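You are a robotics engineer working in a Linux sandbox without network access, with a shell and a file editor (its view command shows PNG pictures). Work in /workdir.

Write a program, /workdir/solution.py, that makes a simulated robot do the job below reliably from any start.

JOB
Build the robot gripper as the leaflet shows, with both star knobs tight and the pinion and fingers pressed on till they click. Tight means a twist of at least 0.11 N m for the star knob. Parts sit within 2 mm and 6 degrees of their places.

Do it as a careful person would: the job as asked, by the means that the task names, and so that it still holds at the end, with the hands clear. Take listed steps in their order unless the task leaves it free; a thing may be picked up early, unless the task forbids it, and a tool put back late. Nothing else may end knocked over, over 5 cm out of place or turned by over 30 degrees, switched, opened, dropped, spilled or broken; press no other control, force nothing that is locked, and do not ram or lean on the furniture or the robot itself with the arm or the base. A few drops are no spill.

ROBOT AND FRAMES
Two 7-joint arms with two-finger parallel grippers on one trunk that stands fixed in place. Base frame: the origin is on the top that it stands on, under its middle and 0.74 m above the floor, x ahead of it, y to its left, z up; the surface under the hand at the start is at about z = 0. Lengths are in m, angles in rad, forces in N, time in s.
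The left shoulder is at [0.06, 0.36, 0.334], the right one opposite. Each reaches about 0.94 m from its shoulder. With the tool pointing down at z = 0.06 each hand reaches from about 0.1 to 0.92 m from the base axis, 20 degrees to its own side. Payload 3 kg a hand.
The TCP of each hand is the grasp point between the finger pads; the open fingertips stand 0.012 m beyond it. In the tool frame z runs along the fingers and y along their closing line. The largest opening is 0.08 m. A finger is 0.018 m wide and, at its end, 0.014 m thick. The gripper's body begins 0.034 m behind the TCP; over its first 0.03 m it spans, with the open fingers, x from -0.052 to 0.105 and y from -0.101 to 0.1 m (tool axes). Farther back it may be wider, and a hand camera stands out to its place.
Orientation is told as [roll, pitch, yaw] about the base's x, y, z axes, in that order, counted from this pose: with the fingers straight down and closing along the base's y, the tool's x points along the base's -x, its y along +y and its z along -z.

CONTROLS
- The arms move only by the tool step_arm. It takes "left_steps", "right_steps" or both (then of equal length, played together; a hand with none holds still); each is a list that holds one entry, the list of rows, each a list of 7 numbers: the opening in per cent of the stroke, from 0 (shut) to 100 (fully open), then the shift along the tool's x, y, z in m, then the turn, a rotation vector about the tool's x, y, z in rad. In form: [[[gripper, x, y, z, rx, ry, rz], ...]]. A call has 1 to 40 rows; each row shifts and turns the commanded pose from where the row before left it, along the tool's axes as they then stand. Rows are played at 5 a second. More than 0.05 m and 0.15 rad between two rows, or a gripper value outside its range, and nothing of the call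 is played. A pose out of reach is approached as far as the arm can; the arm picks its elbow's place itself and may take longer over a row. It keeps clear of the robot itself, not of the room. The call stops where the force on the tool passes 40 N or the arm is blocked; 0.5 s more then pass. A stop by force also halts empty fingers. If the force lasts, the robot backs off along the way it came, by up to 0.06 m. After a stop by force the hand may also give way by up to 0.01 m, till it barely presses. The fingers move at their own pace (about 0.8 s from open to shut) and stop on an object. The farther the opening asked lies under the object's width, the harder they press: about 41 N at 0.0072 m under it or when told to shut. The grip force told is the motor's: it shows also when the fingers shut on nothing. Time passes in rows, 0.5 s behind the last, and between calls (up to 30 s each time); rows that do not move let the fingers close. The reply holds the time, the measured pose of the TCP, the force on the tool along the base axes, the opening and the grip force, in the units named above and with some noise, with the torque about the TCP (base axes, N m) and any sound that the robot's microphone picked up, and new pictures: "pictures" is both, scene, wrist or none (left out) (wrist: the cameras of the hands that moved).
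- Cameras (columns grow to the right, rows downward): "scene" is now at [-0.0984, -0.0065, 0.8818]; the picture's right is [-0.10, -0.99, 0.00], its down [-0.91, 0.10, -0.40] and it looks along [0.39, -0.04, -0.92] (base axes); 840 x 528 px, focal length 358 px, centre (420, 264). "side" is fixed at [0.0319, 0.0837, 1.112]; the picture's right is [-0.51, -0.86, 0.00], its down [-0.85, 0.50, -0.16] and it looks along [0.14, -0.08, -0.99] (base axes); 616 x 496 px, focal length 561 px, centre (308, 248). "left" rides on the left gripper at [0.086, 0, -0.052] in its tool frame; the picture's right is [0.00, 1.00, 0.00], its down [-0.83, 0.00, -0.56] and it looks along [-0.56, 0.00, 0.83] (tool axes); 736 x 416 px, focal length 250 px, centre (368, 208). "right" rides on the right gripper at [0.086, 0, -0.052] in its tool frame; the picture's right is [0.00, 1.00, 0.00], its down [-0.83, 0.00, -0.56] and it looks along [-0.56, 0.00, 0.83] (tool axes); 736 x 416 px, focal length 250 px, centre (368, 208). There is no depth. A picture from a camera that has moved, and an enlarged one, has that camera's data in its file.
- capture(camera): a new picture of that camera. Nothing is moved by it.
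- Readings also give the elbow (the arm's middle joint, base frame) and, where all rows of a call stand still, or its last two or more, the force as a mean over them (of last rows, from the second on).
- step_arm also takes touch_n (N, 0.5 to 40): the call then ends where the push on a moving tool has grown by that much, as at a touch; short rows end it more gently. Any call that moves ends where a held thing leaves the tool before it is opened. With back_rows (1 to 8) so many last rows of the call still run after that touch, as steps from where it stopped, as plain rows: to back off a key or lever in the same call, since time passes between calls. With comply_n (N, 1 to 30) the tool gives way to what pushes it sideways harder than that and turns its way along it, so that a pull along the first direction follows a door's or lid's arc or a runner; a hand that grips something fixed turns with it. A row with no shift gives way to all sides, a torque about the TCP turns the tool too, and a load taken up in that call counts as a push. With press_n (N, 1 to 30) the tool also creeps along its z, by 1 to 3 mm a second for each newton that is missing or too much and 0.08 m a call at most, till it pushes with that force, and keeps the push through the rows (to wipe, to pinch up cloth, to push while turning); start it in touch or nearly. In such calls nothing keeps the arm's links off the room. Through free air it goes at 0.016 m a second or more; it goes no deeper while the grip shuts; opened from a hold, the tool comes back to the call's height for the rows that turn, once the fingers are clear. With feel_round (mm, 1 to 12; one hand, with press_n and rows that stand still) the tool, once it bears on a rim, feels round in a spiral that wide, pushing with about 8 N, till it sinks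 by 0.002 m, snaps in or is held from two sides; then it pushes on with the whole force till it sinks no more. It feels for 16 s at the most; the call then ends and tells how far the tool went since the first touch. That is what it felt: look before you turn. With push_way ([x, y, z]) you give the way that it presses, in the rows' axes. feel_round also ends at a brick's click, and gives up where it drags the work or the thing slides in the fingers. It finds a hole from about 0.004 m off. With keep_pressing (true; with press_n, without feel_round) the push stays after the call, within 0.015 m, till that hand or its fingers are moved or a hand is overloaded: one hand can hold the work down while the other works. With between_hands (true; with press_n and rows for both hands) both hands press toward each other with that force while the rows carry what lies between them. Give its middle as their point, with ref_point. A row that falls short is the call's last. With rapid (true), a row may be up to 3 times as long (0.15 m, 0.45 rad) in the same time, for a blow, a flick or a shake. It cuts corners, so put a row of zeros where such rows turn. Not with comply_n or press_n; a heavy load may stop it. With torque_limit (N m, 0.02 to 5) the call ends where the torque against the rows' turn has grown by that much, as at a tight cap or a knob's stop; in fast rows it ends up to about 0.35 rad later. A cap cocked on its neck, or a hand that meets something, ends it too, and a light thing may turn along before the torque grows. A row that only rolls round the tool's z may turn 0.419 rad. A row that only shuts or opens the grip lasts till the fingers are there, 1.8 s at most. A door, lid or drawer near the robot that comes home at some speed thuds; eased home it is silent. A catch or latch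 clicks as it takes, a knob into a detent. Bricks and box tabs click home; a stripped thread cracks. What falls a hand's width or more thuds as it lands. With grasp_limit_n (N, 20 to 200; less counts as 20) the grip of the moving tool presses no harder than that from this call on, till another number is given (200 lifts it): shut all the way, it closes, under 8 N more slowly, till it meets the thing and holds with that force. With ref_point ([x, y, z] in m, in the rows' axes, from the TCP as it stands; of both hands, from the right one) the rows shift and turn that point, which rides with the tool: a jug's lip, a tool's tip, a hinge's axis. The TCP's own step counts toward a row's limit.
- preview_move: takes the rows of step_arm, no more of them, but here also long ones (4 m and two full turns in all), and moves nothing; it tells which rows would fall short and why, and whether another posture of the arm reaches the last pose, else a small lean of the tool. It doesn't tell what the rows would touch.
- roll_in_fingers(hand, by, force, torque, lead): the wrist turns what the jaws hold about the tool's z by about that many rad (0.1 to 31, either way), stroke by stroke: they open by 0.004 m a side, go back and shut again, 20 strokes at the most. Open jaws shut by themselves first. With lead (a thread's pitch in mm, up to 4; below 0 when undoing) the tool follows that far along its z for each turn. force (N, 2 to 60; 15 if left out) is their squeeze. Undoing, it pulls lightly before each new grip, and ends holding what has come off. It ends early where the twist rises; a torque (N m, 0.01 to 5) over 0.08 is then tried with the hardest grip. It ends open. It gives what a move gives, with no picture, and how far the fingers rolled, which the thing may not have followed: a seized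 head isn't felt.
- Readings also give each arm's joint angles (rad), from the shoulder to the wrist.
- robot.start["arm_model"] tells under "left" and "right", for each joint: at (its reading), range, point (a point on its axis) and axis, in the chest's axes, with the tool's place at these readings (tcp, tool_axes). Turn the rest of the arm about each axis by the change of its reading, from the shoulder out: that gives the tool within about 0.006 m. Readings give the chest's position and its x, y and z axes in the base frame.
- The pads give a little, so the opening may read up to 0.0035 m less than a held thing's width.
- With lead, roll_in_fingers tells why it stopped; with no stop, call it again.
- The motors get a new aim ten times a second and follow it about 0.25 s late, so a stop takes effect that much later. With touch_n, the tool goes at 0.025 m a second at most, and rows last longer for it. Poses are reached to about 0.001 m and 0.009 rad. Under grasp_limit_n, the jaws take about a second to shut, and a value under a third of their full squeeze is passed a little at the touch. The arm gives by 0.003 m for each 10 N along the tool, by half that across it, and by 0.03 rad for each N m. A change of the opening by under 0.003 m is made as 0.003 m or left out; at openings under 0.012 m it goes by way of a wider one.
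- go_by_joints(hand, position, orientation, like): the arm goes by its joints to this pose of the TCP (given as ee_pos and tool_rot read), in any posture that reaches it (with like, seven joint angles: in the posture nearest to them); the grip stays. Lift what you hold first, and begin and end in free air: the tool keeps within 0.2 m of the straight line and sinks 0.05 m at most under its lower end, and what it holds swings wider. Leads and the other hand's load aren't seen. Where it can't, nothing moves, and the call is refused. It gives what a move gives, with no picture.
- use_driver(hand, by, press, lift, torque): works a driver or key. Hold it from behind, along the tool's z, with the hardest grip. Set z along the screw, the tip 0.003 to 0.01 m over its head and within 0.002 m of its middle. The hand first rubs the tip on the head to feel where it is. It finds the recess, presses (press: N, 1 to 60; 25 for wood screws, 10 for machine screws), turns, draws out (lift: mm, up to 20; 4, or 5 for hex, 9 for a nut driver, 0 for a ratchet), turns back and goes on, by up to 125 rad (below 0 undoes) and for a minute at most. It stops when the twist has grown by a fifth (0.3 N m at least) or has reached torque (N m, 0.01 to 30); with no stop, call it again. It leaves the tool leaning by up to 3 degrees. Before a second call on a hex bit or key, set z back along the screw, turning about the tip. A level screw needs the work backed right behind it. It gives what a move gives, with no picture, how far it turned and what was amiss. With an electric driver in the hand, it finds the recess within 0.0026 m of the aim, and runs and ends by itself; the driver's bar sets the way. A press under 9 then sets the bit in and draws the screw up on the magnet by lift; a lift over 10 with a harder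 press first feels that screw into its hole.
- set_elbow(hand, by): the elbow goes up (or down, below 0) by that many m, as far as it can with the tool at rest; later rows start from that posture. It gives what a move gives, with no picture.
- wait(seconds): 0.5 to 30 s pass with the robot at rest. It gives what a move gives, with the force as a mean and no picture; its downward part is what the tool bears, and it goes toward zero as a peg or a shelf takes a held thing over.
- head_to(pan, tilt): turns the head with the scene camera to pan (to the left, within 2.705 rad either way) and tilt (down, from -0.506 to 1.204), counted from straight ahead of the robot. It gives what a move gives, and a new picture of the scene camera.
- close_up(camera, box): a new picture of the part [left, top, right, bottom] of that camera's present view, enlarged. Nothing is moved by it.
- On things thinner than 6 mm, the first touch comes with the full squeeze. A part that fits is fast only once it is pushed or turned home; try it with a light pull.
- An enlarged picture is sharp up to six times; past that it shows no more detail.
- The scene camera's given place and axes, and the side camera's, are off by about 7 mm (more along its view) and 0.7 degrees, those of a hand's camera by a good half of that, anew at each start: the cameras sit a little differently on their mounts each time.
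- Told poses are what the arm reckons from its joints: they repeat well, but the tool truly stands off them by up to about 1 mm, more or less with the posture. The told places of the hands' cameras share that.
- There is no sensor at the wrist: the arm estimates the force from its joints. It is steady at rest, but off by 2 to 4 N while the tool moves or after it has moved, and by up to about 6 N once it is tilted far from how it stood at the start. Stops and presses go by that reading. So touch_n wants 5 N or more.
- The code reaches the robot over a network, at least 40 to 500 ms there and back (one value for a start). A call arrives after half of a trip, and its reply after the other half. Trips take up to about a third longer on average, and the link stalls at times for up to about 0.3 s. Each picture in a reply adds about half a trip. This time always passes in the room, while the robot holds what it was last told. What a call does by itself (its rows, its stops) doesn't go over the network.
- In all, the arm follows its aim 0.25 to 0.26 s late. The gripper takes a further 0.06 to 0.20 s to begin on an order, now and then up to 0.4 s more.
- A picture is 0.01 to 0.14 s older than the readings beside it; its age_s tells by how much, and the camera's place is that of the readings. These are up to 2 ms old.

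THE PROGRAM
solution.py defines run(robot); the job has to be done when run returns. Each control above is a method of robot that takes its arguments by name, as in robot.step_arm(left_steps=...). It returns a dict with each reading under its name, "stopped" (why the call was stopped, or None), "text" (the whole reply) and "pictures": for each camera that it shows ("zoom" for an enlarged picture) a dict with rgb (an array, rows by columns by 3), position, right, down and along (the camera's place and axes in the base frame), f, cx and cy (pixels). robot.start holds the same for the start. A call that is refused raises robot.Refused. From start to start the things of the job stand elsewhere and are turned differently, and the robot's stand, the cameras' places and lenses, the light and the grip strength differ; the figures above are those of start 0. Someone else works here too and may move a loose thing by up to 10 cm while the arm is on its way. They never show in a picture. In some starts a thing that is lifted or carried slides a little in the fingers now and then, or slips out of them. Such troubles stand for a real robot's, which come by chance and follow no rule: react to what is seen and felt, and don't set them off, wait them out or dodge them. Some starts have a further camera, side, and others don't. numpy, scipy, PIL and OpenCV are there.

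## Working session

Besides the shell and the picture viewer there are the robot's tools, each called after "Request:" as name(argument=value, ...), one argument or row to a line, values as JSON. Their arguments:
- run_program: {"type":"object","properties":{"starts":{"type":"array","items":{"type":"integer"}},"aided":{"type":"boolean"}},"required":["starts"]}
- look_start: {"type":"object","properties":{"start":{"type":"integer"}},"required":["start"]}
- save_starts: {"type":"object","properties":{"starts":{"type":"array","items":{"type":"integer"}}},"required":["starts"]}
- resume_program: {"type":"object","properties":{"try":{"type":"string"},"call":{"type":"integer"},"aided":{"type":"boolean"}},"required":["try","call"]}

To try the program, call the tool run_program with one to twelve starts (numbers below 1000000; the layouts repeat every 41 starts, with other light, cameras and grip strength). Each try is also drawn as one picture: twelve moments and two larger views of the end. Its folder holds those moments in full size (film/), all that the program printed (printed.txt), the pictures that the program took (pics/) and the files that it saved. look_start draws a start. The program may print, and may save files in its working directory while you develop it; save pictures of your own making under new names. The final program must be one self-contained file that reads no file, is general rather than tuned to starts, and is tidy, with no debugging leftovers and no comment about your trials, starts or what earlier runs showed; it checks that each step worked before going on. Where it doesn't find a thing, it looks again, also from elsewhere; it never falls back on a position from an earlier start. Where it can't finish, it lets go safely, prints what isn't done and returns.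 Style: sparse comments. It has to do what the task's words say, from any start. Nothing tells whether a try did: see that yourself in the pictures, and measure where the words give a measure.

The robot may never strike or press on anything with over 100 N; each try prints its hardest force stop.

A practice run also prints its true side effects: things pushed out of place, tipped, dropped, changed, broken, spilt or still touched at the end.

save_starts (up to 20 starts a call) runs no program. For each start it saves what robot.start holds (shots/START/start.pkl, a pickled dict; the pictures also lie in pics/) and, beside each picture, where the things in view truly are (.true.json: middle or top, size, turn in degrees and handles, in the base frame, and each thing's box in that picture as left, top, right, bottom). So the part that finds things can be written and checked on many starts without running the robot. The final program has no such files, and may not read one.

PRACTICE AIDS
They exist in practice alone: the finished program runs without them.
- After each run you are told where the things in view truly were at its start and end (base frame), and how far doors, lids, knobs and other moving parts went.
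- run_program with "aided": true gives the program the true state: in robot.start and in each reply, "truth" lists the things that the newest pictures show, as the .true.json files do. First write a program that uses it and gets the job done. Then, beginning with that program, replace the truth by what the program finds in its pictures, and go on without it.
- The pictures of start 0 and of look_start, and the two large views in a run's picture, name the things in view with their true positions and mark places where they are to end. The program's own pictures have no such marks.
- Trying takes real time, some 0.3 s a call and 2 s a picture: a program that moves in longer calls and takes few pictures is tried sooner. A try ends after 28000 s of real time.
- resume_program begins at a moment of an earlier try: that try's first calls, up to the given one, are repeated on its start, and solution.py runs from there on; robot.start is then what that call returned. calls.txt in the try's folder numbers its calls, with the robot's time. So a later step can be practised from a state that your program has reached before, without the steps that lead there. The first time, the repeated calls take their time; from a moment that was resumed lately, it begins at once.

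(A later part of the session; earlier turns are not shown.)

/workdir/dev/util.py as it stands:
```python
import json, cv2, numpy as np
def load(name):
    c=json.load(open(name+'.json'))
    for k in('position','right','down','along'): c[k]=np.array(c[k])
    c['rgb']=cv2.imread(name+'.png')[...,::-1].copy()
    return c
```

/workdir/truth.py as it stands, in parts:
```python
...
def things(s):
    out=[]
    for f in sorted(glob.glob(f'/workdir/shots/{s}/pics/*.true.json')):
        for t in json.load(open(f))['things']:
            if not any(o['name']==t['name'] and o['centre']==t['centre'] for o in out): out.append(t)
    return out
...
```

```bash
cd /workdir && cat dev/x0.py dev/x1.py dev/x4.py dev/lib.py dev/tr.py; ls runs; ls runs/019*/ | head -30
```

```text
NAMES = {"gripper body": "body", "servo": "servo", "slotted cover": "cover", "toothed rack": "rack", "spacer": "spacer",
         "finger tip": "tip", "pinion": "pinion", "star knob": "knob", "gripper finger": "finger"}


def from_truth(rig, truth):
    for t in truth:
        c, yaw = np.array(t["centre"]), math.radians(t["yaw"])
        if t["name"] in NAMES:
            kind = NAMES[t["name"]]
            R = rz(yaw)
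            if kind == "finger" and t["tilt"] > 45: R = rz(yaw) @ turn((0, math.radians(t["tilt"]), 0))
            T = pose(c - R @ SHAPES[kind].middle, R)
            if t["tilt"] < 5: T[2, 3] = 0.012 * (kind == "cover")
            rig.things.append(Thing(kind, T))
        elif t["name"] == "leaflet":
            F = pose((c[0], c[1], 0), rz(yaw))
            for s in (0, PI):
                rig.furniture.append(box(F @ at(yaw=s) @ pose((0, -0.0965, 0), turn((-math.radians(20), 0, 0))), -210, 210, 0, 4, 0, 282))
        else:
            sx, sy, _ = np.array(t["size"]) * 500
            rig.furniture.append(box(pose((c[0], c[1], 0), rz(yaw)), -sx, sx, -sy, sy, 0, t["foot_top_z"][1] * 1000))


def tool_at(x, y, z, yaw):
    return at(x, y, z, yaw) @ pose(R=DOWN)


SPEC = {  # grips, width, seats, height where contact begins above the seat
    "servo": ([tool_at(0, 0, 38, a) for a in (0, PI)], 20, 27),
    "pinion": ([tool_at(0, 0, 13, PI / 16 + k * PI / 8) for k in range(16)], 26.2, 8),
    "rack": ([tool_at(30, 0, 30.5, a) for a in (0, PI)], 7, 16),
    "spacer": ([tool_at(0, 0, 20, k * PI / 8) for k in range(16)], 12, 30),
    "cover": ([tool_at(0, 0, 10, a) for a in (0, PI)], 56, 18),
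    "knob": ([tool_at(0, 0, 15, k * PI / 3) for k in range(6)], 18.4, 7),
    "finger": ([tool_at(0, 0, 28.6, a) for a in (0, PI)], 14, 12),
    "tip": ([tool_at(0, 0, 22, a + PI / 2) for a in (0, PI)], 14.7, 24)}
SPINS = {"pinion": 16, "spacer": 16, "knob": 6, "tip": 2, "cover": 2}


def lane(space, T, rise):
    path = [lifted(T, h) for h in np.linspace(rise, 0, 6)]
    room = space.tool_room(path).min()
    stance = room > 0.001 and space.stance([path[0], path[-1]])
    return stance and (stance[0] + 2 * max(1 - room / 0.015, 0) ** 2, stance[1])


def plan(rig, kind, seat, body, arms):
    grips, width, depth = SPEC[kind]
    best = None
    for arm in arms:
        for thing in [t for t in rig.things if t.kind == kind]:
            sp = rig.space(arm, (width + 12) * MM, skip=[thing], parked=True)
            sb = rig.space(arm, (width + 8) * MM, skip=[thing, body], parked=True)
            n = SPINS.get(kind, 1)
            for G in grips:
                a = lane(sp, thing.T @ G, RISE)
                if not a: continue
                for k in range(n):
                    S = seat @ at(yaw=2 * PI * k / n)
                    if abs(math.sin(heading(S @ G))) > 0.3 and kind not in ("tip", "knob"): continue
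                    b = lane(sb, body.T @ S @ G, depth * MM + 0.05)
                    if b:
                        c = a[0] + b[0] + 0.1 * dist(a[1], b[1])
                        if best is None or c < best[0]: best = (c, arm, thing, G, S, a[1], b[1])
    return best


def mm(x): return np.round(np.asarray(x) * 1000, 2)


def on_table(view, thing, reach=0.004):
    up = thing.T[:3, :3].T @ UP
    if up[2] > 0.99:
        spin = 0 if thing.kind == "spacer" else 0.06
        return locate(view, thing.shape, thing.T, (reach, reach, 0, 0, 0, spin), (0.01, 0.01, 0.0003, 0, 0, 3 * spin))
    return locate(view, thing.shape, thing.T, (0, reach, reach, 0.06, 0, 0), (0.002, 0.01, 0.01, 0.2, 0.02, 0.02))


def both(steep, low, thing):
    spin = 0 if thing.kind == "spacer" else 1
    T1, q1 = locate(low, thing.shape, thing.T, (0.0015, 0.001, 0, 0, 0, 0), (0.003, 0.003, 0, 0, 0, 0.05 * spin))
    found = [Match(steep, thing.shape, thing.T, 2e-4), Match(low, thing.shape, T1, 2e-4)]
    x = solve(lambda y: np.concatenate([m.errors(nudge(thing.T, y)) for m in found]), np.concatenate([m.weight / m.weight.sum() * 20 for m in found]), np.zeros(6), (0.01, 0.01, 0.001, 0, 0, 0.05 * spin), 0.002)
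    say("  low", round(q1, 2), mm(offset(thing.T, T1)), "joint", mm(x), "z", mm(nudge(thing.T, x)[2, 3]))
    return nudge(thing.T, x)


def see_held(arm, view, zs=0.0):
    thing = arm.load
    spin = 0 if thing.kind == "spacer" else 1
    return locate(view, thing.shape, arm.T @ arm.hold, (0.0015, 0.0015, zs, 0, 0, 0), (0.002, 0.002, zs, 0.003, 0.003, 0.03 * spin))


def pick(rig, arm, thing, G, width, q, **kw):
    if abs(arm.opening - (width + 12) * MM) > MM: arm.jaws((width + 12) * MM)
    rig.engage(arm, q)
    steep = arm.look(thing.points())
    T, quality = on_table(steep, thing)
    snap("pick_" + thing.kind, steep, [(thing.shape, T)])
    say("pick", thing.kind, arm.hand, round(quality, 2), mm(offset(thing.T, T)))
    thing.T = T
    arm.play(arm.line(arm.aim, lifted(T @ G, 0.04), 0.02) + arm.line(lifted(T @ G, 0.04), T @ G, 0.015))
    low = arm.look(thing.points(), 0.002)
    thing.T = both(steep, low, thing)
    snap("low_" + thing.kind, low, [(thing.shape, thing.T)])
    arm.jaws(0.0, **kw)
    arm.load, arm.hold = thing, inv(arm.T) @ thing.T
    view = arm.look(thing.points(), 0.002)
    Th, qh = see_held(arm, view)
    snap("shut_" + thing.kind, view, [(thing.shape, Th)])
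    say("  width", arm.width, "shut", round(qh, 2), mm(offset(thing.T, Th)), "hold", mm(offset(inv(G), inv(arm.T) @ Th)))
    arm.hold = inv(arm.T) @ Th
    arm.glide(lifted(arm.aim, RISE))


def state(arm, body, S):
    return f"off {np.round(offset(body.T @ S, arm.T @ arm.hold) * 1000, 1)} F {arm.read('contact_force')} M {arm.read('ft_torque')} w {arm.width}"


def bring(rig, kind, seat, body, arms=None, **kw):
    c, arm, thing, G, S, qa, qb = plan(rig, kind, seat, body, arms or rig.arms)
    grips, width, depth = SPEC[kind]
    pick(rig, arm, thing, G, width, qa, **kw)
    rig.travel(arm, qb)
    view = arm.look(thing.points(arm.T @ arm.hold), 0.002)
    Th, qh = see_held(arm, view, 0.001)
    snap("held_" + kind, view, [(thing.shape, Th)])
    say("  held", round(qh, 2), mm(offset(arm.T @ arm.hold, Th)))
    if dist(offset(arm.T @ arm.hold, Th)[:3]) > 0.0018: arm.hold = inv(arm.T) @ Th
    steep = arm.look(body.points(), 0.0, [(thing.shape, arm.T @ arm.hold)])
    T, q = on_table(steep, body)
    snap("steep_" + kind, steep, [(body.shape, T)])
    say("  body", round(q, 2), mm(offset(body.T, T)))
    if q > 0.3: body.T = T
    arm.settle(lifted(body.T @ S, (depth + 4) * MM) @ inv(arm.hold))
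    low = arm.look(body.points(), 0.0, [(thing.shape, arm.T @ arm.hold)])
    if kind != "cover": body.T = both(steep, low, body)
    snap("near_" + kind, low, [(body.shape, body.T)])
    arm.settle(lifted(body.T @ S, (depth + 2) * MM) @ inv(arm.hold))
    say("  over", state(arm, body, S))
    return arm, thing, S


def sink(arm, body, S, end, pace=0.001, touch=12):
    depth = SPEC[arm.load.kind][2]
    for dx in (0, 1.2, -1.2, 2.4, -2.4):
        side = pose(arm.T[:3, 0] * dx * MM)
        if dx: arm.settle(side @ lifted(body.T @ S, (depth + 2) * MM) @ inv(arm.hold))
        r = arm.glide(side @ lifted(body.T @ S, end * MM) @ inv(arm.hold), pace, touch_n=touch)
        say("  in", dx, state(arm, body, S), bool(r["stopped"]))
        if offset(body.T @ S, arm.T @ arm.hold)[2] < (max(end, 0) + 2.5) * MM: return r
        snap("blocked", arm.look(arm.load.points(arm.T @ arm.hold), 0.01), [(arm.load.shape, arm.T @ arm.hold)])
    raise Trouble("blocked")


def tell(r):
    return " | ".join(l for l in r["text"].splitlines() if not l.startswith(("left_", "right_", "time", "chest", "head pan", "left joints", "right joints")))[:330]


def leave(rig, arm, body, S, width, rise=0.07):
    thing = arm.load
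    arm.jaws((width + 8) * MM)
    assert arm.width > (width + 6) * MM
    arm.load = None
    rig.things.remove(thing)
    arm.aim = arm.T
    arm.glide(lifted(arm.aim, rise))
    view = arm.look(body.points(), 0, [(thing.shape, body.T @ S)])
    body.T, qb = on_table(view, body, 0.003)
    view.screens[-1] = (body.shape, body.T)
    spin = 0 if thing.kind == "spacer" else 1
    T, q = locate(view, thing.shape, body.T @ S, (0.002, 0.002, 0.004, 0, 0, 0.1 * spin * (thing.kind in ("knob", "pinion"))), (0.002, 0.002, 0.005, 0.03, 0.03, 0.2 * spin))
    snap("left_" + thing.kind, view, [(thing.shape, T)])
    say("  left", thing.kind, round(qb, 2), round(q, 2), mm(offset(body.T @ S, T)))
    body.take_in(thing.kind, S)
def run(robot):
    rig = Rig(robot)
    from_truth(rig, robot.start["truth"])
    body = [t for t in rig.things if t.kind == "body"][0]
    for arm in rig.arms: rig.park(arm)
    for arm in rig.arms:
        rig.calibrate(arm, body)
        say("mount", mm(arm.mount), mm(body.T[:3, 3]), heading(body.T))
    arm, thing, S = bring(rig, "servo", at(-10, 0, 4), body)
    sink(arm, body, S, 8.5, 0.0015)
    leave(rig, arm, body, S, 20)
    arm, thing, S = bring(rig, "pinion", at(0, 0, 38), body)
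    r = arm.glide(lifted(body.T @ S, -0.002) @ inv(arm.hold), 0.001, touch_n=6)
    say("  in", state(arm, body, S), tell(r))
    for f in (10, 16, 22, 30):
        r = arm.play([arm.aim] * 8, press_n=f)
        say("  press", f, state(arm, body, S), tell(r))
        if "click" in r["text"]: break
    leave(rig, arm, body, S, 26)
    for seat in (at(0, -19, 30), at(0, 19, 30, PI)):
        arm, thing, S = bring(rig, "rack", seat, body)
        sink(arm, body, S, -0.5)
        leave(rig, arm, body, S, 7)
    for seat in (at(64, 0, 30), at(-64, 0, 30)):
        arm, thing, S = bring(rig, "spacer", seat, body)
        sink(arm, body, S, 0.5, 0.0015)
        leave(rig, arm, body, S, 12)
    arm, thing, S = bring(rig, "cover", at(0, 0, 48), body)
    sink(arm, body, S, 0)
    leave(rig, arm, body, S, 56)
    arm, thing, S = bring(rig, "knob", at(64, 0, 53), body)
    r = arm.glide(lifted(body.T @ S, 0.002) @ inv(arm.hold), 0.0007, touch_n=5)
    say("  in", state(arm, body, S), tell(r))
    pickle.dump(dict(hand=arm.hand, hold=arm.hold, S=S, body=body.T, mounts=[a.mount for a in rig.arms], members=body.members), open("state.pkl", "wb"))
    say("knob set")
    for k in range(3):
        r = rig.link.call("roll_in_fingers", hand=arm.hand, by=31, force=15, torque=0.15, lead=0.8)
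        say(" roll", state(arm, body, S), tell(r))
        snap("roll", arm.look(body.points()), [(body.shape, body.T)])
        if "twist" in r["text"]: break
    leave(rig, arm, body, S, 22)
def tell(r):
    return " | ".join(l for l in r["text"].splitlines() if not l.startswith(("left_", "right_", "time", "chest", "head pan", "left joints", "right joints")))[:330]


def run(robot):
    _S["cap"] = 110
    rig = Scout(robot)
    arm = rig.arms[HANDS.index(ST["hand"])]
    arm.mount = np.array(ST["mounts"][HANDS.index(ST["hand"])])
    body = Thing("body", np.array(ST["body"]))
    for k, T in ST["members"][1:]: body.take_in(k, np.array(T))
    S = np.array(ST["S"])
    def see():
        v = arm.look(body.points())
        T, q = slide(v, body.shape, body.T, 0.003, 0.1)
        note("  body", round(q, 2), mm(offset(body.T, T)), "tcp", mm(offset(body.T @ S, arm.T)[:3]), "q7", round(arm.q[6], 2), [(t["centre"][2], t["yaw"], list(t)[6:]) for t in _S["truth"] if "knob" in t["name"] and t["centre"][2] > 0.03])
    see()
    done = False
    for stroke in range(6):
        arm.jaws(0.03)
        room = arm.q[6] + 2.6
        back = math.floor(room / (PI / 3)) * PI / 3
        n = max(1, math.ceil(back / 0.4))
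        arm.play([nudge(arm.aim, (0, 0, 0, 0, 0, -back * k / n)) for k in range(1, n + 1)])
        arm.opening = 0
        arm.play([arm.aim] * 2)
        r = arm.play([arm.aim] * 6, press_n=22)
        note("pressed", arm.width, arm.read("contact_force"), arm.read("ft_torque"), mm(offset(body.T @ S, arm.T)[:3]), tell(r))
        step = 0.5
        for _ in range(25):
            if arm.q[6] > 2.2: break
            r = arm.play([nudge(arm.aim, (0, 0, 0, 0, 0, step * k / 4)) for k in range(1, 5)], press_n=22)
            note("turned", arm.width, arm.read("contact_force"), arm.read("ft_torque"), mm(offset(body.T @ S, arm.T)[:3]), "q7", round(arm.q[6], 2), tell(r))
            if arm.read("ft_torque")[2] > 0.22:
                step = 0.12
                see()
            if arm.read("ft_torque")[2] > 0.6 or "crack" in r["text"]:
                done = True
                break
        see()
        if done: break
    arm.jaws(0.03)
    r = rig.link.call("wait", seconds=1)
    say("wait", arm.read("contact_force"), arm.read("ft_torque"))
    see()
    arm.aim = arm.T
    arm.glide(lifted(arm.aim, 0.07))
    see()
import glob, sys
sys.path.insert(0,'/workdir/dev')
for _f in sorted(glob.glob('/workdir/src/[0-9]*.py')):
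    exec(compile(open(_f).read(),_f,'exec'))
from util import load
def draw(view, items, scale=1.0, flip=True, others=None):
    im=cv2.resize(view.rgb[...,::-1].copy(),None,fx=scale,fy=scale,interpolation=cv2.INTER_CUBIC)
    for k,(shape,T) in enumerate(items):
        oth=[o for o in items if o[1] is not T] if others is None else others
        idx,uv,n,w=view.edges(shape,T,margin=0)
        for p in (uv+0.5)*scale-0.5:
            cv2.circle(im,(int(round(p[0]*16)),int(round(p[1]*16))),14,[(0,255,0),(255,0,255),(255,255,0),(0,255,255)][k%4],-1,cv2.LINE_AA,4)
    return im[::-1,::-1].copy() if flip else im
def sheet(ims,cols,out):
    h=max(i.shape[0] for i in ims); w=max(i.shape[1] for i in ims)
    M=np.zeros(((len(ims)+cols-1)//cols*h,cols*w,3),np.uint8)
    for k,i in enumerate(ims): M[k//cols*h:k//cols*h+i.shape[0],k%cols*w:k%cols*w+i.shape[1]]=i
    cv2.imwrite(out,M)
np.set_printoptions(precision=3,suppress=True,linewidth=160)
def note(*a): print(*a)
def snap(*a,**k): pass
import pickle, json
def snapview(path):
    """View from a snap's pkl + the raw picture (found by camera pose)."""
    d=pickle.load(open(path,'rb')); import os
    for f in glob.glob(os.path.dirname(path)+'/pics/*.json'):
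        if f.endswith('true.json'): continue
        c=json.load(open(f))
        if abs(c['f']-d['f'])<0.06 and dist(c['position'],d['told'][:3,3])<1.5e-4 and abs(c['cx']-0.5-d['c'][0])<0.6 and abs(c['cy']-0.5-d['c'][1])<0.6:
            v=View(load(f[:-5]),offset(d['told'],d['T']),d['tool']); return v,d['poses']
VERBOSE=False
def mm(x): return np.round(np.asarray(x) * 1000, 1)
def say(*a): print(*a)
def trace(*a): pass
from lib import *
sys.path.insert(0,'/workdir')
from truth import things, start
NAMES = {"gripper body": "body", "servo": "servo", "slotted cover": "cover", "toothed rack": "rack", "spacer": "spacer",
         "finger tip": "tip", "pinion": "pinion", "star knob": "knob", "gripper finger": "finger"}
def true_parts(s):
    out=[]
    for t in things(s%41):
        c, yaw = np.array(t["centre"]), math.radians(t["yaw"])
        if t["name"] in NAMES:
            kind = NAMES[t["name"]]; R = rz(yaw)
            if kind == "finger" and t["tilt"] > 45: R = rz(yaw) @ turn((0, math.radians(t["tilt"]), 0))
            T = pose(c - R @ SHAPES[kind].middle, R)
            if t["tilt"] < 5: T[2, 3] = 0.012 * (kind == "cover")
            out.append((kind,T))
    return out
004_start0
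005_start0
006_start0
007_start0
008_start9
009_start0
010_start0
011_start25
012_start25
013_start25
014_start66
014_start9
015_start125
015_start130
015_start149
016_start2
016_start26
016_start6
017_start66
019_start66
calls.txt
film
film.png
log.txt
pics
printed.txt
solution.py
```

View /workdir/start0/pics/000_scene.png

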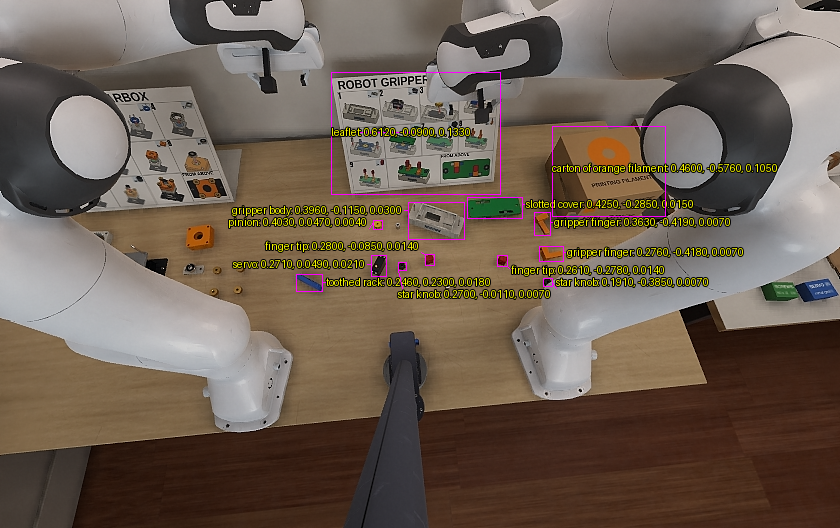

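```bash
cd /workdir && ls v | head -80; cat truth.py; python - <<'E'
import sys
sys.path.insert(0,'/workdir')
from truth import things
for t in things(0): print({k:v for k,v in t.items()})
E
```

```text
a.png
b.png
leaf0.png
leaf1.png
leaf2.png
m.png
m1.png
map2.png
map26.png
map6.png
import json, glob, pickle, numpy as np
def things(s):
    out=[]
    for f in sorted(glob.glob(f'/workdir/shots/{s}/pics/*.true.json')):
        for t in json.load(open(f))['things']:
            if not any(o['name']==t['name'] and o['centre']==t['centre'] for o in out): out.append(t)
    return out
def start(s): return pickle.load(open(f'/workdir/shots/{s}/start.pkl','rb'))
{'name': 'gripper body', 'centre': [0.396, -0.115, 0.03], 'size': [0.148, 0.056, 0.06], 'yaw': -116.0, 'tilt': 0, 'foot_top_z': [0.0, 0.06]}
{'name': 'servo', 'centre': [0.271, 0.049, 0.021], 'size': [0.054, 0.02, 0.041], 'yaw': 151.0, 'tilt': 0, 'foot_top_z': [0.0, 0.041]}
{'name': 'slotted cover', 'centre': [0.425, -0.285, 0.015], 'size': [0.148, 0.056, 0.005], 'yaw': -90.0, 'tilt': 0, 'foot_top_z': [0.012, 0.017]}
{'name': 'toothed rack', 'centre': [0.246, 0.23, 0.018], 'size': [0.072, 0.013, 0.036], 'yaw': -123.0, 'tilt': 0, 'foot_top_z': [0.0, 0.036]}
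{'name': 'spacer', 'centre': [0.201, -0.124, 0.009], 'size': [0.012, 0.012, 0.018], 'yaw': 68.0, 'tilt': 0, 'foot_top_z': [0.0, 0.018]}
{'name': 'finger tip', 'centre': [0.261, -0.278, 0.014], 'size': [0.015, 0.021, 0.028], 'yaw': -22.0, 'tilt': 0, 'foot_top_z': [0.0, 0.028]}
{'name': 'toothed rack', 'centre': [0.068, -0.002, 0.018], 'size': [0.072, 0.013, 0.036], 'yaw': -91.0, 'tilt': 0, 'foot_top_z': [0.0, 0.036]}
{'name': 'spacer', 'centre': [0.39, -0.009, 0.009], 'size': [0.012, 0.012, 0.018], 'yaw': 119.0, 'tilt': 0, 'foot_top_z': [0.0, 0.018]}
{'name': 'finger tip', 'centre': [0.28, -0.085, 0.014], 'size': [0.015, 0.021, 0.028], 'yaw': -166.0, 'tilt': 0, 'foot_top_z': [0.0, 0.028]}
{'name': 'pinion', 'centre': [0.403, 0.047, 0.004], 'size': [0.027, 0.027, 0.008], 'yaw': 137.0, 'tilt': 0, 'foot_top_z': [0.0, 0.008]}
{'name': 'star knob', 'centre': [0.191, -0.385, 0.007], 'size': [0.02, 0.02, 0.013], 'yaw': -120.0, 'tilt': 0, 'foot_top_z': [0.0, 0.013]}
{'name': 'gripper finger', 'centre': [0.276, -0.418, 0.007], 'size': [0.017, 0.034, 0.056], 'yaw': -81.0, 'tilt': 97, 'foot_top_z': [-0.005, 0.019]}
{'name': 'star knob', 'centre': [0.27, -0.011, 0.007], 'size': [0.02, 0.02, 0.013], 'yaw': 101.0, 'tilt': 0, 'foot_top_z': [0.0, 0.013]}
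{'name': 'gripper finger', 'centre': [0.363, -0.419, 0.007], 'size': [0.017, 0.034, 0.056], 'yaw': -159.0, 'tilt': 97, 'foot_top_z': [-0.005, 0.019]}
{'name': 'leaflet', 'centre': [0.612, -0.09, 0.133], 'size': [0.42, 0.193, 0.265], 'yaw': -89.0, 'tilt': 0, 'foot_top_z': [0.0, 0.265], 'box': [0, 24, 309, 311]}
{'name': 'carton of orange filament', 'centre': [0.46, -0.576, 0.105], 'size': [0.21, 0.21, 0.07], 'yaw': -85.0, 'tilt': 0, 'foot_top_z': [0.07, 0.14]}
```

```bash
cd /workdir && grep -v "rows\|swing" runs/014_start66/log.txt | cut -c1-330 | tail -75
```

```text
[52 t86]   width 0.0254 shut 0.75 [ 0.34  0.18  0.   -0.68  0.09  0.35] hold [ 0.39  0.09 -0.28  0.51  4.4   4.81]
[55 t91]   held 0.26 [-0.1   1.98 -0.7  -0.13 -0.04 20.85]
[56 t91]   body 0.73 [-0.   -0.07  0.3   0.    0.   -0.08]
[58 t95]   low 0.57 [ 0.33 -0.33  0.    0.    0.    0.56] joint [ 0.04 -0.11 -0.28  0.    0.   -0.83] z -0.3
[59 t97]   over off [-0.1  0.1 10.5  1.2  0.4 -1.2] F [-1.6 -2.   0.8] M [ 0.21 -0.09  0.26] w 0.025
[60 t98]       > step_arm {'touch_n': 6} stopped in row 3 (right hand): the force on the tool changed by as much as was asked; the commanded pose now lies on the row's line, as far along as the tool got
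[60 t98]   in off [-0.2  0.1 10.3  1.2  0.4 -2.2] F [-0.9 -1.2  0.1] M [ 0.05 -0.06  0.19] w 0.025 stopped in row 3 (right hand): the force on the tool changed by as much as was asked; the commanded pose now lies on the row's line, as far along as the tool got
[61 t101]   press 10 off [-0.4  0.3 10.2  2.8  2.7 -1.2] F [-3.4 -0.6 10.4] M [ 0.04 -0.04  0.18] w 0.025 
[62 t103]   press 16 off [-0.6  0.3 10.1  3.1  0.7 -1.2] F [-5.1 -1.6 15.9] M [-0.02  0.    0.17] w 0.025 
[63 t106]   press 22 off [-0.6 -0.5  6.   3.1  0.7 -2.2] F [-6.2 -2.7 21.7] M [0.08 0.13 0.04] w 0.025 
[64 t108]   press 30 off [-0.8 -0.4  5.6  2.8  2.7 -2.2] F [-8.6 -4.4 30.9] M [0.03 0.18 0.02] w 0.025 
[67 t112]   left pinion 0.75 0.67 [ -0.15  -0.32   2.61 -26.52  -5.53 -30.39]
[70 t118] pick rack right 0.67 [ 0.36  0.02 -0.18  0.    0.    3.23]
[72 t120]   low 0.61 [0.2 0.1 0.  0.  0.  0.5] joint [0.11 0.03 0.02 0.   0.   0.25] z -0.16
[74 t122]   width 0.0066 shut 0.61 [ 0.14  0.08  0.   -0.02  0.81  6.98] hold [ 0.31  0.25 -0.44  1.97 -2.19  7.13]
[77 t127]   held 0.68 [ 0.26  0.49  0.04 -0.1   1.46  1.26]
[78 t127]   body 0.65 [0.13 0.7  0.36 0.   0.   0.25]
[80 t131]   low 0.58 [-0.25 -0.15  0.    0.    0.   -0.8 ] joint [-0.08  0.   -0.12  0.    0.    0.08] z -0.27
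[81 t133]   over off [ 0.1  0.1 17.8 -1.  -2.2 -5. ] F [ 0.3 -0.6  1.1] M [-0.02  0.06  0.12] w 0.0066
[82 t138]   in 0 off [-0.2  0.2  0.2 -0.  -0.2 -5. ] F [-1.  -0.9  4.9] M [ 0.05  0.3  -0.02] w 0.0066 False
[85 t141]   left rack 0.65 0.64 [-0.01  0.34 -0.06  0.83 -9.29  0.2 ]
[88 t147] pick rack right 0.62 [ 0.38 -0.25 -0.1   0.    0.   17.81]
[90 t149]   low 0.67 [ 0.45 -0.46  0.    0.    0.   -0.07] joint [-0.35 -0.19 -0.5   0.    0.   -1.36] z -0.59
[92 t151]   width 0.0066 shut 0.58 [-0.22 -0.58 -0.    2.34  4.44  4.66] hold [-0.34 -0.09 -0.45  4.33  2.44  3.73]
[95 t157]   held 0.63 [-0.9  -0.38  0.35  1.32  2.95 -5.15]
[96 t157]   body 0.57 [ 0.57  0.53 -0.08  0.    0.    1.13]
[98 t160]   low 0.57 [ 0.26 -0.04  0.    0.    0.    0.53] joint [0.13 0.04 0.1  0.   0.   0.4 ] z -0.12
[99 t162]   over off [-0.1  0.5 17.7 -0.7 -2.6 -0.6] F [ 0.1 -0.3  0.6] M [0.   0.2  0.17] w 0.0066
[100 t167]   in 0 off [-0.1  0.3 -0.5 -1.7 -0.5 -1.6] F [-0.6 -0.4  1.7] M [ 0.06 -0.04  0.05] w 0.0066 False
[103 t170]   left rack 0.55 0.67 [-1.19 -0.    0.18  7.63  4.35  1.34]
[109 t184] pick spacer left 0.82 [-2.06  0.04  0.03  0.    0.    0.  ]
[111 t186]   low 0.84 [-0.11 -0.39  0.    0.    0.    0.  ] joint [0.24 0.1  0.36 0.   0.   0.  ] z 0.39
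[113 t188]   width 0.0109 shut 0.76 [-0.38  0.51  0.    0.14 -0.68 -0.  ] hold [-0.77  0.88  0.09  2.26  1.45 -1.88]
[116 t192]   held 0.75 [ 0.33  0.87 -1.08  0.22 -0.52  0.  ]
[117 t192]   body 0.45 [ 0.43 -3.26 -0.15  0.    0.   -7.2 ]
[119 t196]   low 0.45 [ 0.23  0.32  0.    0.    0.   -1.17] joint [ 0.06  0.15  0.12  0.    0.   -0.4 ] z -0.11
[120 t198]   over off [-0.6  0.3 31.7  0.1 -0.7 -1.5] F [-0.4  0.5 -0.5] M [-0.11  0.03 -0.03] w 0.0105
[121 t203]   in 0 off [-0.4 -0.4  1.8 -1.3  0.7  0.5] F [-1.  -1.8  2.3] M [0.25 0.03 0.  ] w 0.0109 False
[124 t205]   left spacer 0.46 0.69 [ 0.2  -0.06 -0.85  4.26 -5.31  0.  ]
[127 t210] pick spacer left 0.83 [ 1.47 -1.34 -0.02  0.    0.    0.  ]
[129 t213]   low 0.84 [-0.09 -0.07  0.    0.    0.    0.  ] joint [ 0.06  0.02 -0.11  0.    0.    0.  ] z -0.13
[131 t215]   width 0.0113 shut 0.8 [ 0.36 -1.14 -0.    0.42  0.44 -0.  ] hold [ 0.28 -0.98  0.17 -1.43 -0.33 -3.98]
[134 t218]   held 0.8 [-0.38 -0.63  0.1  -0.08  0.52  0.  ]
[135 t218]   body 0.46 [ 0.27  1.18 -0.38  0.    0.    2.78]
[137 t222]   low 0.53 [ 0.11 -0.2   0.    0.    0.   -0.65] joint [ 0.08 -0.05 -0.02  0.    0.   -0.46] z 0.04
[138 t224]   over off [ 0.5 -0.1 31.7  3.2  1.6 -0.5] F [ 0.  -1.4 -1.1] M [0.27 0.04 0.14] w 0.0113
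[139 t226]       > step_arm {'touch_n': 12} stopped in row 9 (left hand): the force on the tool changed by as much as was asked; the commanded pose now lies on the row's line, as far along as the tool got
[139 t226]   in 0 off [ 0.7 -0.3 25.6  2.3  1.2 -0.5] F [ 0.4 -1.7 -0.9] M [ 0.32  0.1  -0.02] w 0.0113 True
[142 t233]   in 1.2 off [-1.6 -0.9  1.7 -7.  -2.6 -0.5] F [-0.2  0.  -1.4] M [ 0.1   0.07 -0.12] w 0.0113 False
[145 t236]   left spacer 0.46 0.72 [ 0.04 -0.18 -0.2  -0.7  -1.12 -0.  ]
[151 t248] pick cover right 0.65 [-0.36 -0.6  -0.75  0.    0.   19.37]
[153 t250]   low 0.58 [ 0.1  -0.06  0.    0.    0.   -0.82] joint [ 0.15  0.    0.17  0.    0.   -1.06] z 11.42
[155 t253]   width 0.0558 shut 0.62 [-0.13  0.01  0.   -1.1   2.36  0.88] hold [ 0.14 -0.08 -0.18 -1.1   2.36  1.09]
[158 t257]   held 0.66 [ 0.62 -1.29 -0.07 -4.99 -0.37  0.63]
[159 t257]   body 0.71 [-0.75  0.77 -0.18  0.    0.    2.32]
[162 t262]   over off [ 0.2 -0.1 20.2  2.9  4.3 -3.8] F [-0.2 -1.4  0.3] M [ 0.15  0.17 -0.04] w 0.0558
[163 t267]   in 0 off [-0.2 -0.1  0.4  2.9  4.3 -3.8] F [-0.7 -0.2  0.8] M [ 0.08 -0.15  0.06] w 0.0558 False
[166 t270]   left cover 0.59 0.71 [ 0.08 -0.16 -0.88  1.78  3.7  -0.25]
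[172 t284] pick knob left 0.16 [-2.22 -1.14 -0.    0.    0.    8.61]
[174 t286]   low 0.21 [ 1.61  0.1   0.    0.    0.   15.22] joint [-0.63  0.04  1.32  0.    0.   19.43] z 1.32
[176 t288]   width 0.0183 shut 0.17 [ 0.52 -0.48 -0.    0.08  0.01 -6.47] hold [-0.44 -0.71  1.12 -1.92  0.02 13.11]
[179 t292]   held 0.21 [-1.3   0.39 -0.09  0.   -0.14  9.59]
[180 t292]   body 0.46 [ 0.79 -2.03 -0.19  0.    0.   -3.25]
[182 t296]   low 0.38 [-0.22 -0.05  0.    0.    0.    0.14] joint [-0.09  0.03  0.13  0.    0.    0.39] z 0.53
[183 t299]   over off [ 0.4 -0.4  8.2  1.1 -0.  -3. ] F [-0.7 -0.7  1.4] M [0.13 0.09 0.01] w 0.0183
[184 t302]       > step_arm {'touch_n': 5} stopped in row 10 (left hand): the force on the tool changed by as much as was asked; the commanded pose now lies on the row's line, as far along as the tool got
[184 t302]   in off [ 0.6 -0.3  5.5  3.1  2.  -3. ] F [ 0.4 -0.6  1.4] M [0.05 0.22 0.04] w 0.0187 stopped in row 10 (left hand): the force on the tool changed by as much as was asked; the commanded pose now lies on the row's line, as far along as the tool got
[184 t302] knob set
[185 t365]       > roll_in_fingers {'hand': 'left', 'by': 31, 'force': 15, 'torque': 0.15, 'lead': 0.8} fingers rolled: 21.118 | strokes: 7
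[185 t365]  roll off [  4.    1.1   2.8 -13.3 -10.4 863. ] F [-0.4 -1.3 -0.4] M [ 0.16  0.09 -0.12] w 0.0308 fingers rolled: 21.118 | strokes: 7
[187 t425]       > roll_in_fingers {'hand': 'left', 'by': 31, 'force': 15, 'torque': 0.15, 'lead': 0.8} fingers rolled: 16.057 | strokes: 6
[187 t425]  roll off [  4.2   1.4   1.3 -15.9 -11.1 498.9] F [ 0.1 -2.4 -1.8] M [ 0.31 -0.01  0.07] w 0.0296 fingers rolled: 16.057 | strokes: 6
[189 t461]       > roll_in_fingers {'hand': 'left', 'by': 31, 'force': 15, 'torque': 0.15, 'lead': 0.8} heard: snap | fingers rolled: 3.334 | strokes: 4 | stopped: the twist at the wrist rose to the torque asked for
[189 t461]  roll off [    5.6     5.7     1.4    10.9   -15.7 -3117. ] F [-0.1 -1.7 -0.9] M [ 0.36 -0.05  0.12] w 0.0296 heard: snap | fingers rolled: 3.334 | strokes: 4 | stopped: the twist at the wrist rose to the torque asked for
[193 t464]   left knob 0.04 0.23 [  2.02  -0.65  -4.54   7.23   8.33 142.46]
```

View /workdir/v/leaf1.png

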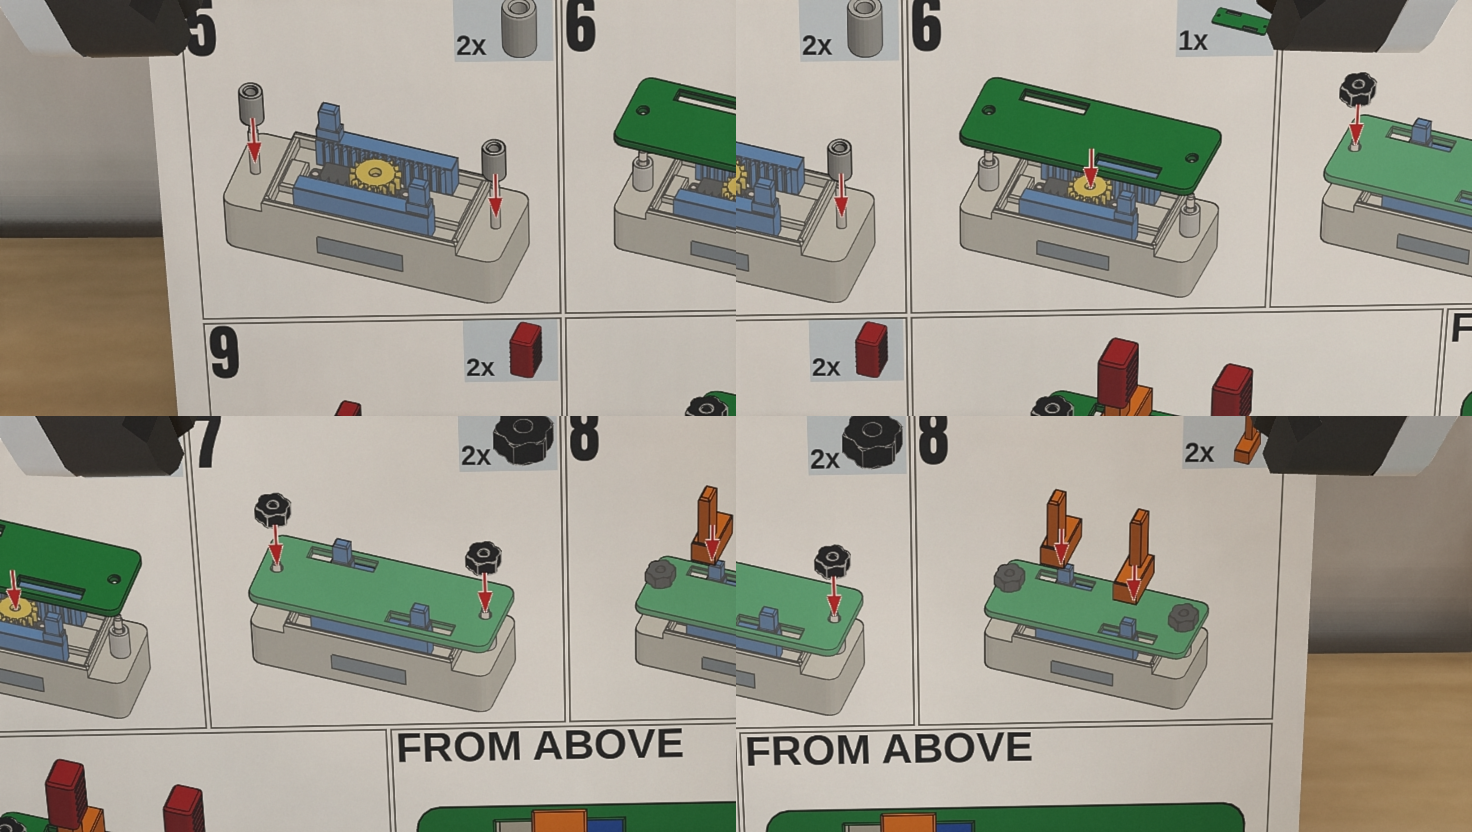

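```bash
cd /workdir && grep -v "rows\|swing" runs/014_start66/log.txt | cut -c1-260 | head -22; echo ------; for r in runs/01[0-4]*; do echo $r; grep -h "press\|pinion" $r/log.txt $r/printed.txt 2>/dev/null | cut -c1-230 | head -12; done
```

```text
[14 t25]   calibration view 0.73 [-3.  -4.6  0.  -7.1  3.9  5.2]
[14 t25]   calibration view 0.74 [-1.3 -5.7 -0.2 -8.5  1.4  4.4]
[14 t25]   calibration view 0.71 [ 3.6  0.6 -0.   3.6 -6.3  5.5]
[14 t25]   calibration view 0.74 [ 1.6  1.9 -0.3  5.2 -3.4  5.1]
[14 t25]   mount [ 0.43 -1.43 -1.73  8.43  9.54 -7.06] residual 0.092
[14 t25] mount [ 0.43 -1.43 -1.73  8.43  9.54 -7.06] [ 403.04 -103.94    0.  ] -0.07149376802234088
[27 t50]   calibration view 0.75 [-1.1 -2.1  2.2 -4.8  5.7 -4.7]
[27 t50]   calibration view 0.77 [ 1.1 -1.7  1.9 -1.5  3.1 -4.8]
[27 t50]   calibration view 0.74 [-0.   6.3  1.7  1.8 -4.1 -4.4]
[27 t50]   calibration view 0.8 [-2.2  5.7  2.   2.3 -1.3 -5. ]
[27 t50]   mount [ 3.35 -1.61  1.8  -5.77  5.86 -6.57] residual 0.109
[27 t50] mount [ 3.35 -1.61  1.8  -5.77  5.86 -6.57] [ 402.64 -101.87    0.  ] -0.06729841824571502
[30 t58] pick servo right 0.52 [-0.14 -0.54  0.24  0.    0.   13.9 ]
[32 t60]   low 0.37 [-0.22 -0.24  0.    0.    0.    1.68] joint [-0.06 -0.13  0.01  0.    0.   -0.48] z 0.26
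[34 t62]   width 0.0195 shut 0.31 [-0.25 -0.82  0.    0.28 -0.19 10.37] hold [-0.48 -0.46 -0.24  0.3   1.81 13.25]
[37 t66]   held 0.39 [ 0.36  0.43 -0.05  0.09  0.34  1.32]
[38 t66]   body 0.76 [ 0.01 -0.46 -0.44  0.    0.   -0.25]
[40 t69]   low 0.8 [ 0.09 -0.04  0.    0.    0.    0.44] joint [ 0.03 -0.03 -0.08  0.    0.    0.43] z -0.52
[41 t71]   over off [ 0.3 -0.  29.  -2.8 -3.1 -3.2] F [0.6 0.4 0.5] M [-0.07  0.16 -0.04] w 0.0195
[42 t75]   in 0 off [-0.1  0.1  8.4 -2.8 -5.1 -4.2] F [-0.2  0.4  1.5] M [-0.12  0.04 -0.1 ] w 0.0195 False
[45 t78]   left servo 0.75 0.45 [  0.22  -0.06   0.38   1.02  -5.02 -11.27]
[48 t82] pick pinion right 0.82 [ 1.22  0.51 -0.19  0.    0.    2.99]
------
runs/010_start0
runs/011_start25
[51 t96] pick pinion right 0.79 [ 0.7 -0.1 -0.4  0.   0.  -7.7]
[51] pick pinion right 0.79 [ 0.7 -0.1 -0.4  0.   0.  -7.7]
    arm, thing, S = bring(rig, "pinion", at(0, 0, 38), body)
runs/012_start25
runs/013_start25
[42 t86]       > step_arm {'press_n': 10, 'feel_round': 3} the right tool went since the first touch: [-0.0003, 0.0001, -0.023] | stops so far: 1, the hardest at 40 N | stopped in row 3 (right hand): the force on the tool passed i
[48 t104] pick pinion right 0.02 [-3.99 -2.02  0.01  0.    0.    9.44]
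[62 t128]       > step_arm {'press_n': 10} stops so far: 1, the hardest at 40 N
[62 t128]   press 10 off [  0.2  -0.1 -34.3   1.4  -1.8   1.6] F [-0.6 -1.2 -1.4] M [-0.03  0.05 -0.04] w 0.0 stops so far: 1, the hardest at 40 N
[63 t131]       > step_arm {'press_n': 16} stops so far: 1, the hardest at 40 N
[63 t131]   press 16 off [ -0.8   0.1 -70.5  -1.4   1.7   2.6] F [-2.4 -6.1 20.1] M [ 0.33  0.39 -0.16] w 0.0 stops so far: 1, the hardest at 40 N
[64 t133]       > step_arm {'press_n': 22} stops so far: 1, the hardest at 40 N
[64 t133]   press 22 off [ -0.8   0.5 -70.5  -1.4   1.7   2.6] F [-2.9 -6.9 22.9] M [ 0.33  0.44 -0.16] w 0.0 stops so far: 1, the hardest at 40 N
[65 t136]       > step_arm {'press_n': 30} stops so far: 1, the hardest at 40 N
[65 t136]   press 30 off [ -1.    1.1 -70.3  -2.6   2.5   2.6] F [-3.4 -8.8 30.7] M [ 0.2   0.56 -0.15] w 0.0 stops so far: 1, the hardest at 40 N
[68 t140]   left pinion 0.04 0.19 [  2.24  -2.01  -3.14  17.12   2.48 117.29]
[48] pick pinion right 0.02 [-3.99 -2.02  0.01  0.    0.    9.44]
runs/014_start66
[48 t82] pick pinion right 0.82 [ 1.22  0.51 -0.19  0.    0.    2.99]
[61 t101]   press 10 off [-0.4  0.3 10.2  2.8  2.7 -1.2] F [-3.4 -0.6 10.4] M [ 0.04 -0.04  0.18] w 0.025 
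[62 t103]   press 16 off [-0.6  0.3 10.1  3.1  0.7 -1.2] F [-5.1 -1.6 15.9] M [-0.02  0.    0.17] w 0.025 
[63 t106]   press 22 off [-0.6 -0.5  6.   3.1  0.7 -2.2] F [-6.2 -2.7 21.7] M [0.08 0.13 0.04] w 0.025 
[64 t108]   press 30 off [-0.8 -0.4  5.6  2.8  2.7 -2.2] F [-8.6 -4.4 30.9] M [0.03 0.18 0.02] w 0.025 
[67 t112]   left pinion 0.75 0.67 [ -0.15  -0.32   2.61 -26.52  -5.53 -30.39]
[48] pick pinion right 0.82 [ 1.22  0.51 -0.19  0.    0.    2.99]
[61]   press 10 off [-0.4  0.3 10.2  2.8  2.7 -1.2] F [-3.4 -0.6 10.4] M [ 0.04 -0.04  0.18] w 0.025 
[62]   press 16 off [-0.6  0.3 10.1  3.1  0.7 -1.2] F [-5.1 -1.6 15.9] M [-0.02  0.    0.17] w 0.025 
[63]   press 22 off [-0.6 -0.5  6.   3.1  0.7 -2.2] F [-6.2 -2.7 21.7] M [0.08 0.13 0.04] w 0.025 
[64]   press 30 off [-0.8 -0.4  5.6  2.8  2.7 -2.2] F [-8.6 -4.4 30.9] M [0.03 0.18 0.02] w 0.025 
[67]   left pinion 0.75 0.67 [ -0.15  -0.32   2.61 -26.52  -5.53 -30.39]
runs/014_start9
[53 t101] pick pinion right 0.77 [ 0.08 -0.31 -0.03  0.    0.   -7.06]
[67 t123]   press 10 off [-0.2 -0.3  2.7 -0.4  0.5 -4.2] F [-0.3 -2.3 10.6] M [0.02 0.   0.17] w 0.0252 
[68 t125]   press 16 off [-0.1 -0.4  2.5 -1.  -0.3 -4.2] F [-1.  -1.7 15.5] M [0.03 0.03 0.17] w 0.0252 
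[69 t128]       > step_arm {'press_n': 22} heard: snap
[69 t128]   press 22 off [ 0.2 -0.3 -2.  -2.7  0.8 -4.2] F [-2.6 -2.3 18.2] M [ 0.   -0.01  0.05] w 0.0252 heard: snap
[70 t130]   press 30 off [ 0.3 -0.4 -2.4 -4.3  1.9 -3.2] F [-4.7 -6.8 32.4] M [-0.06  0.02  0.04] w 0.0252 
[73 t134]   left pinion 0.63 0.61 [  0.39  -0.84   1.3  -23.62 -35.81  -1.14]
[53] pick pinion right 0.77 [ 0.08 -0.31 -0.03  0.    0.   -7.06]
[67]   press 10 off [-0.2 -0.3  2.7 -0.4  0.5 -4.2] F [-0.3 -2.3 10.6] M [0.02 0.   0.17] w 0.0252 
[68]   press 16 off [-0.1 -0.4  2.5 -1.  -0.3 -4.2] F [-1.  -1.7 15.5] M [0.03 0.03 0.17] w 0.0252 
[69]   press 22 off [ 0.2 -0.3 -2.  -2.7  0.8 -4.2] F [-2.6 -2.3 18.2] M [ 0.   -0.01  0.05] w 0.0252 heard: snap
[70]   press 30 off [ 0.3 -0.4 -2.4 -4.3  1.9 -3.2] F [-4.7 -6.8 32.4] M [-0.06  0.02  0.04] w 0.0252 
```

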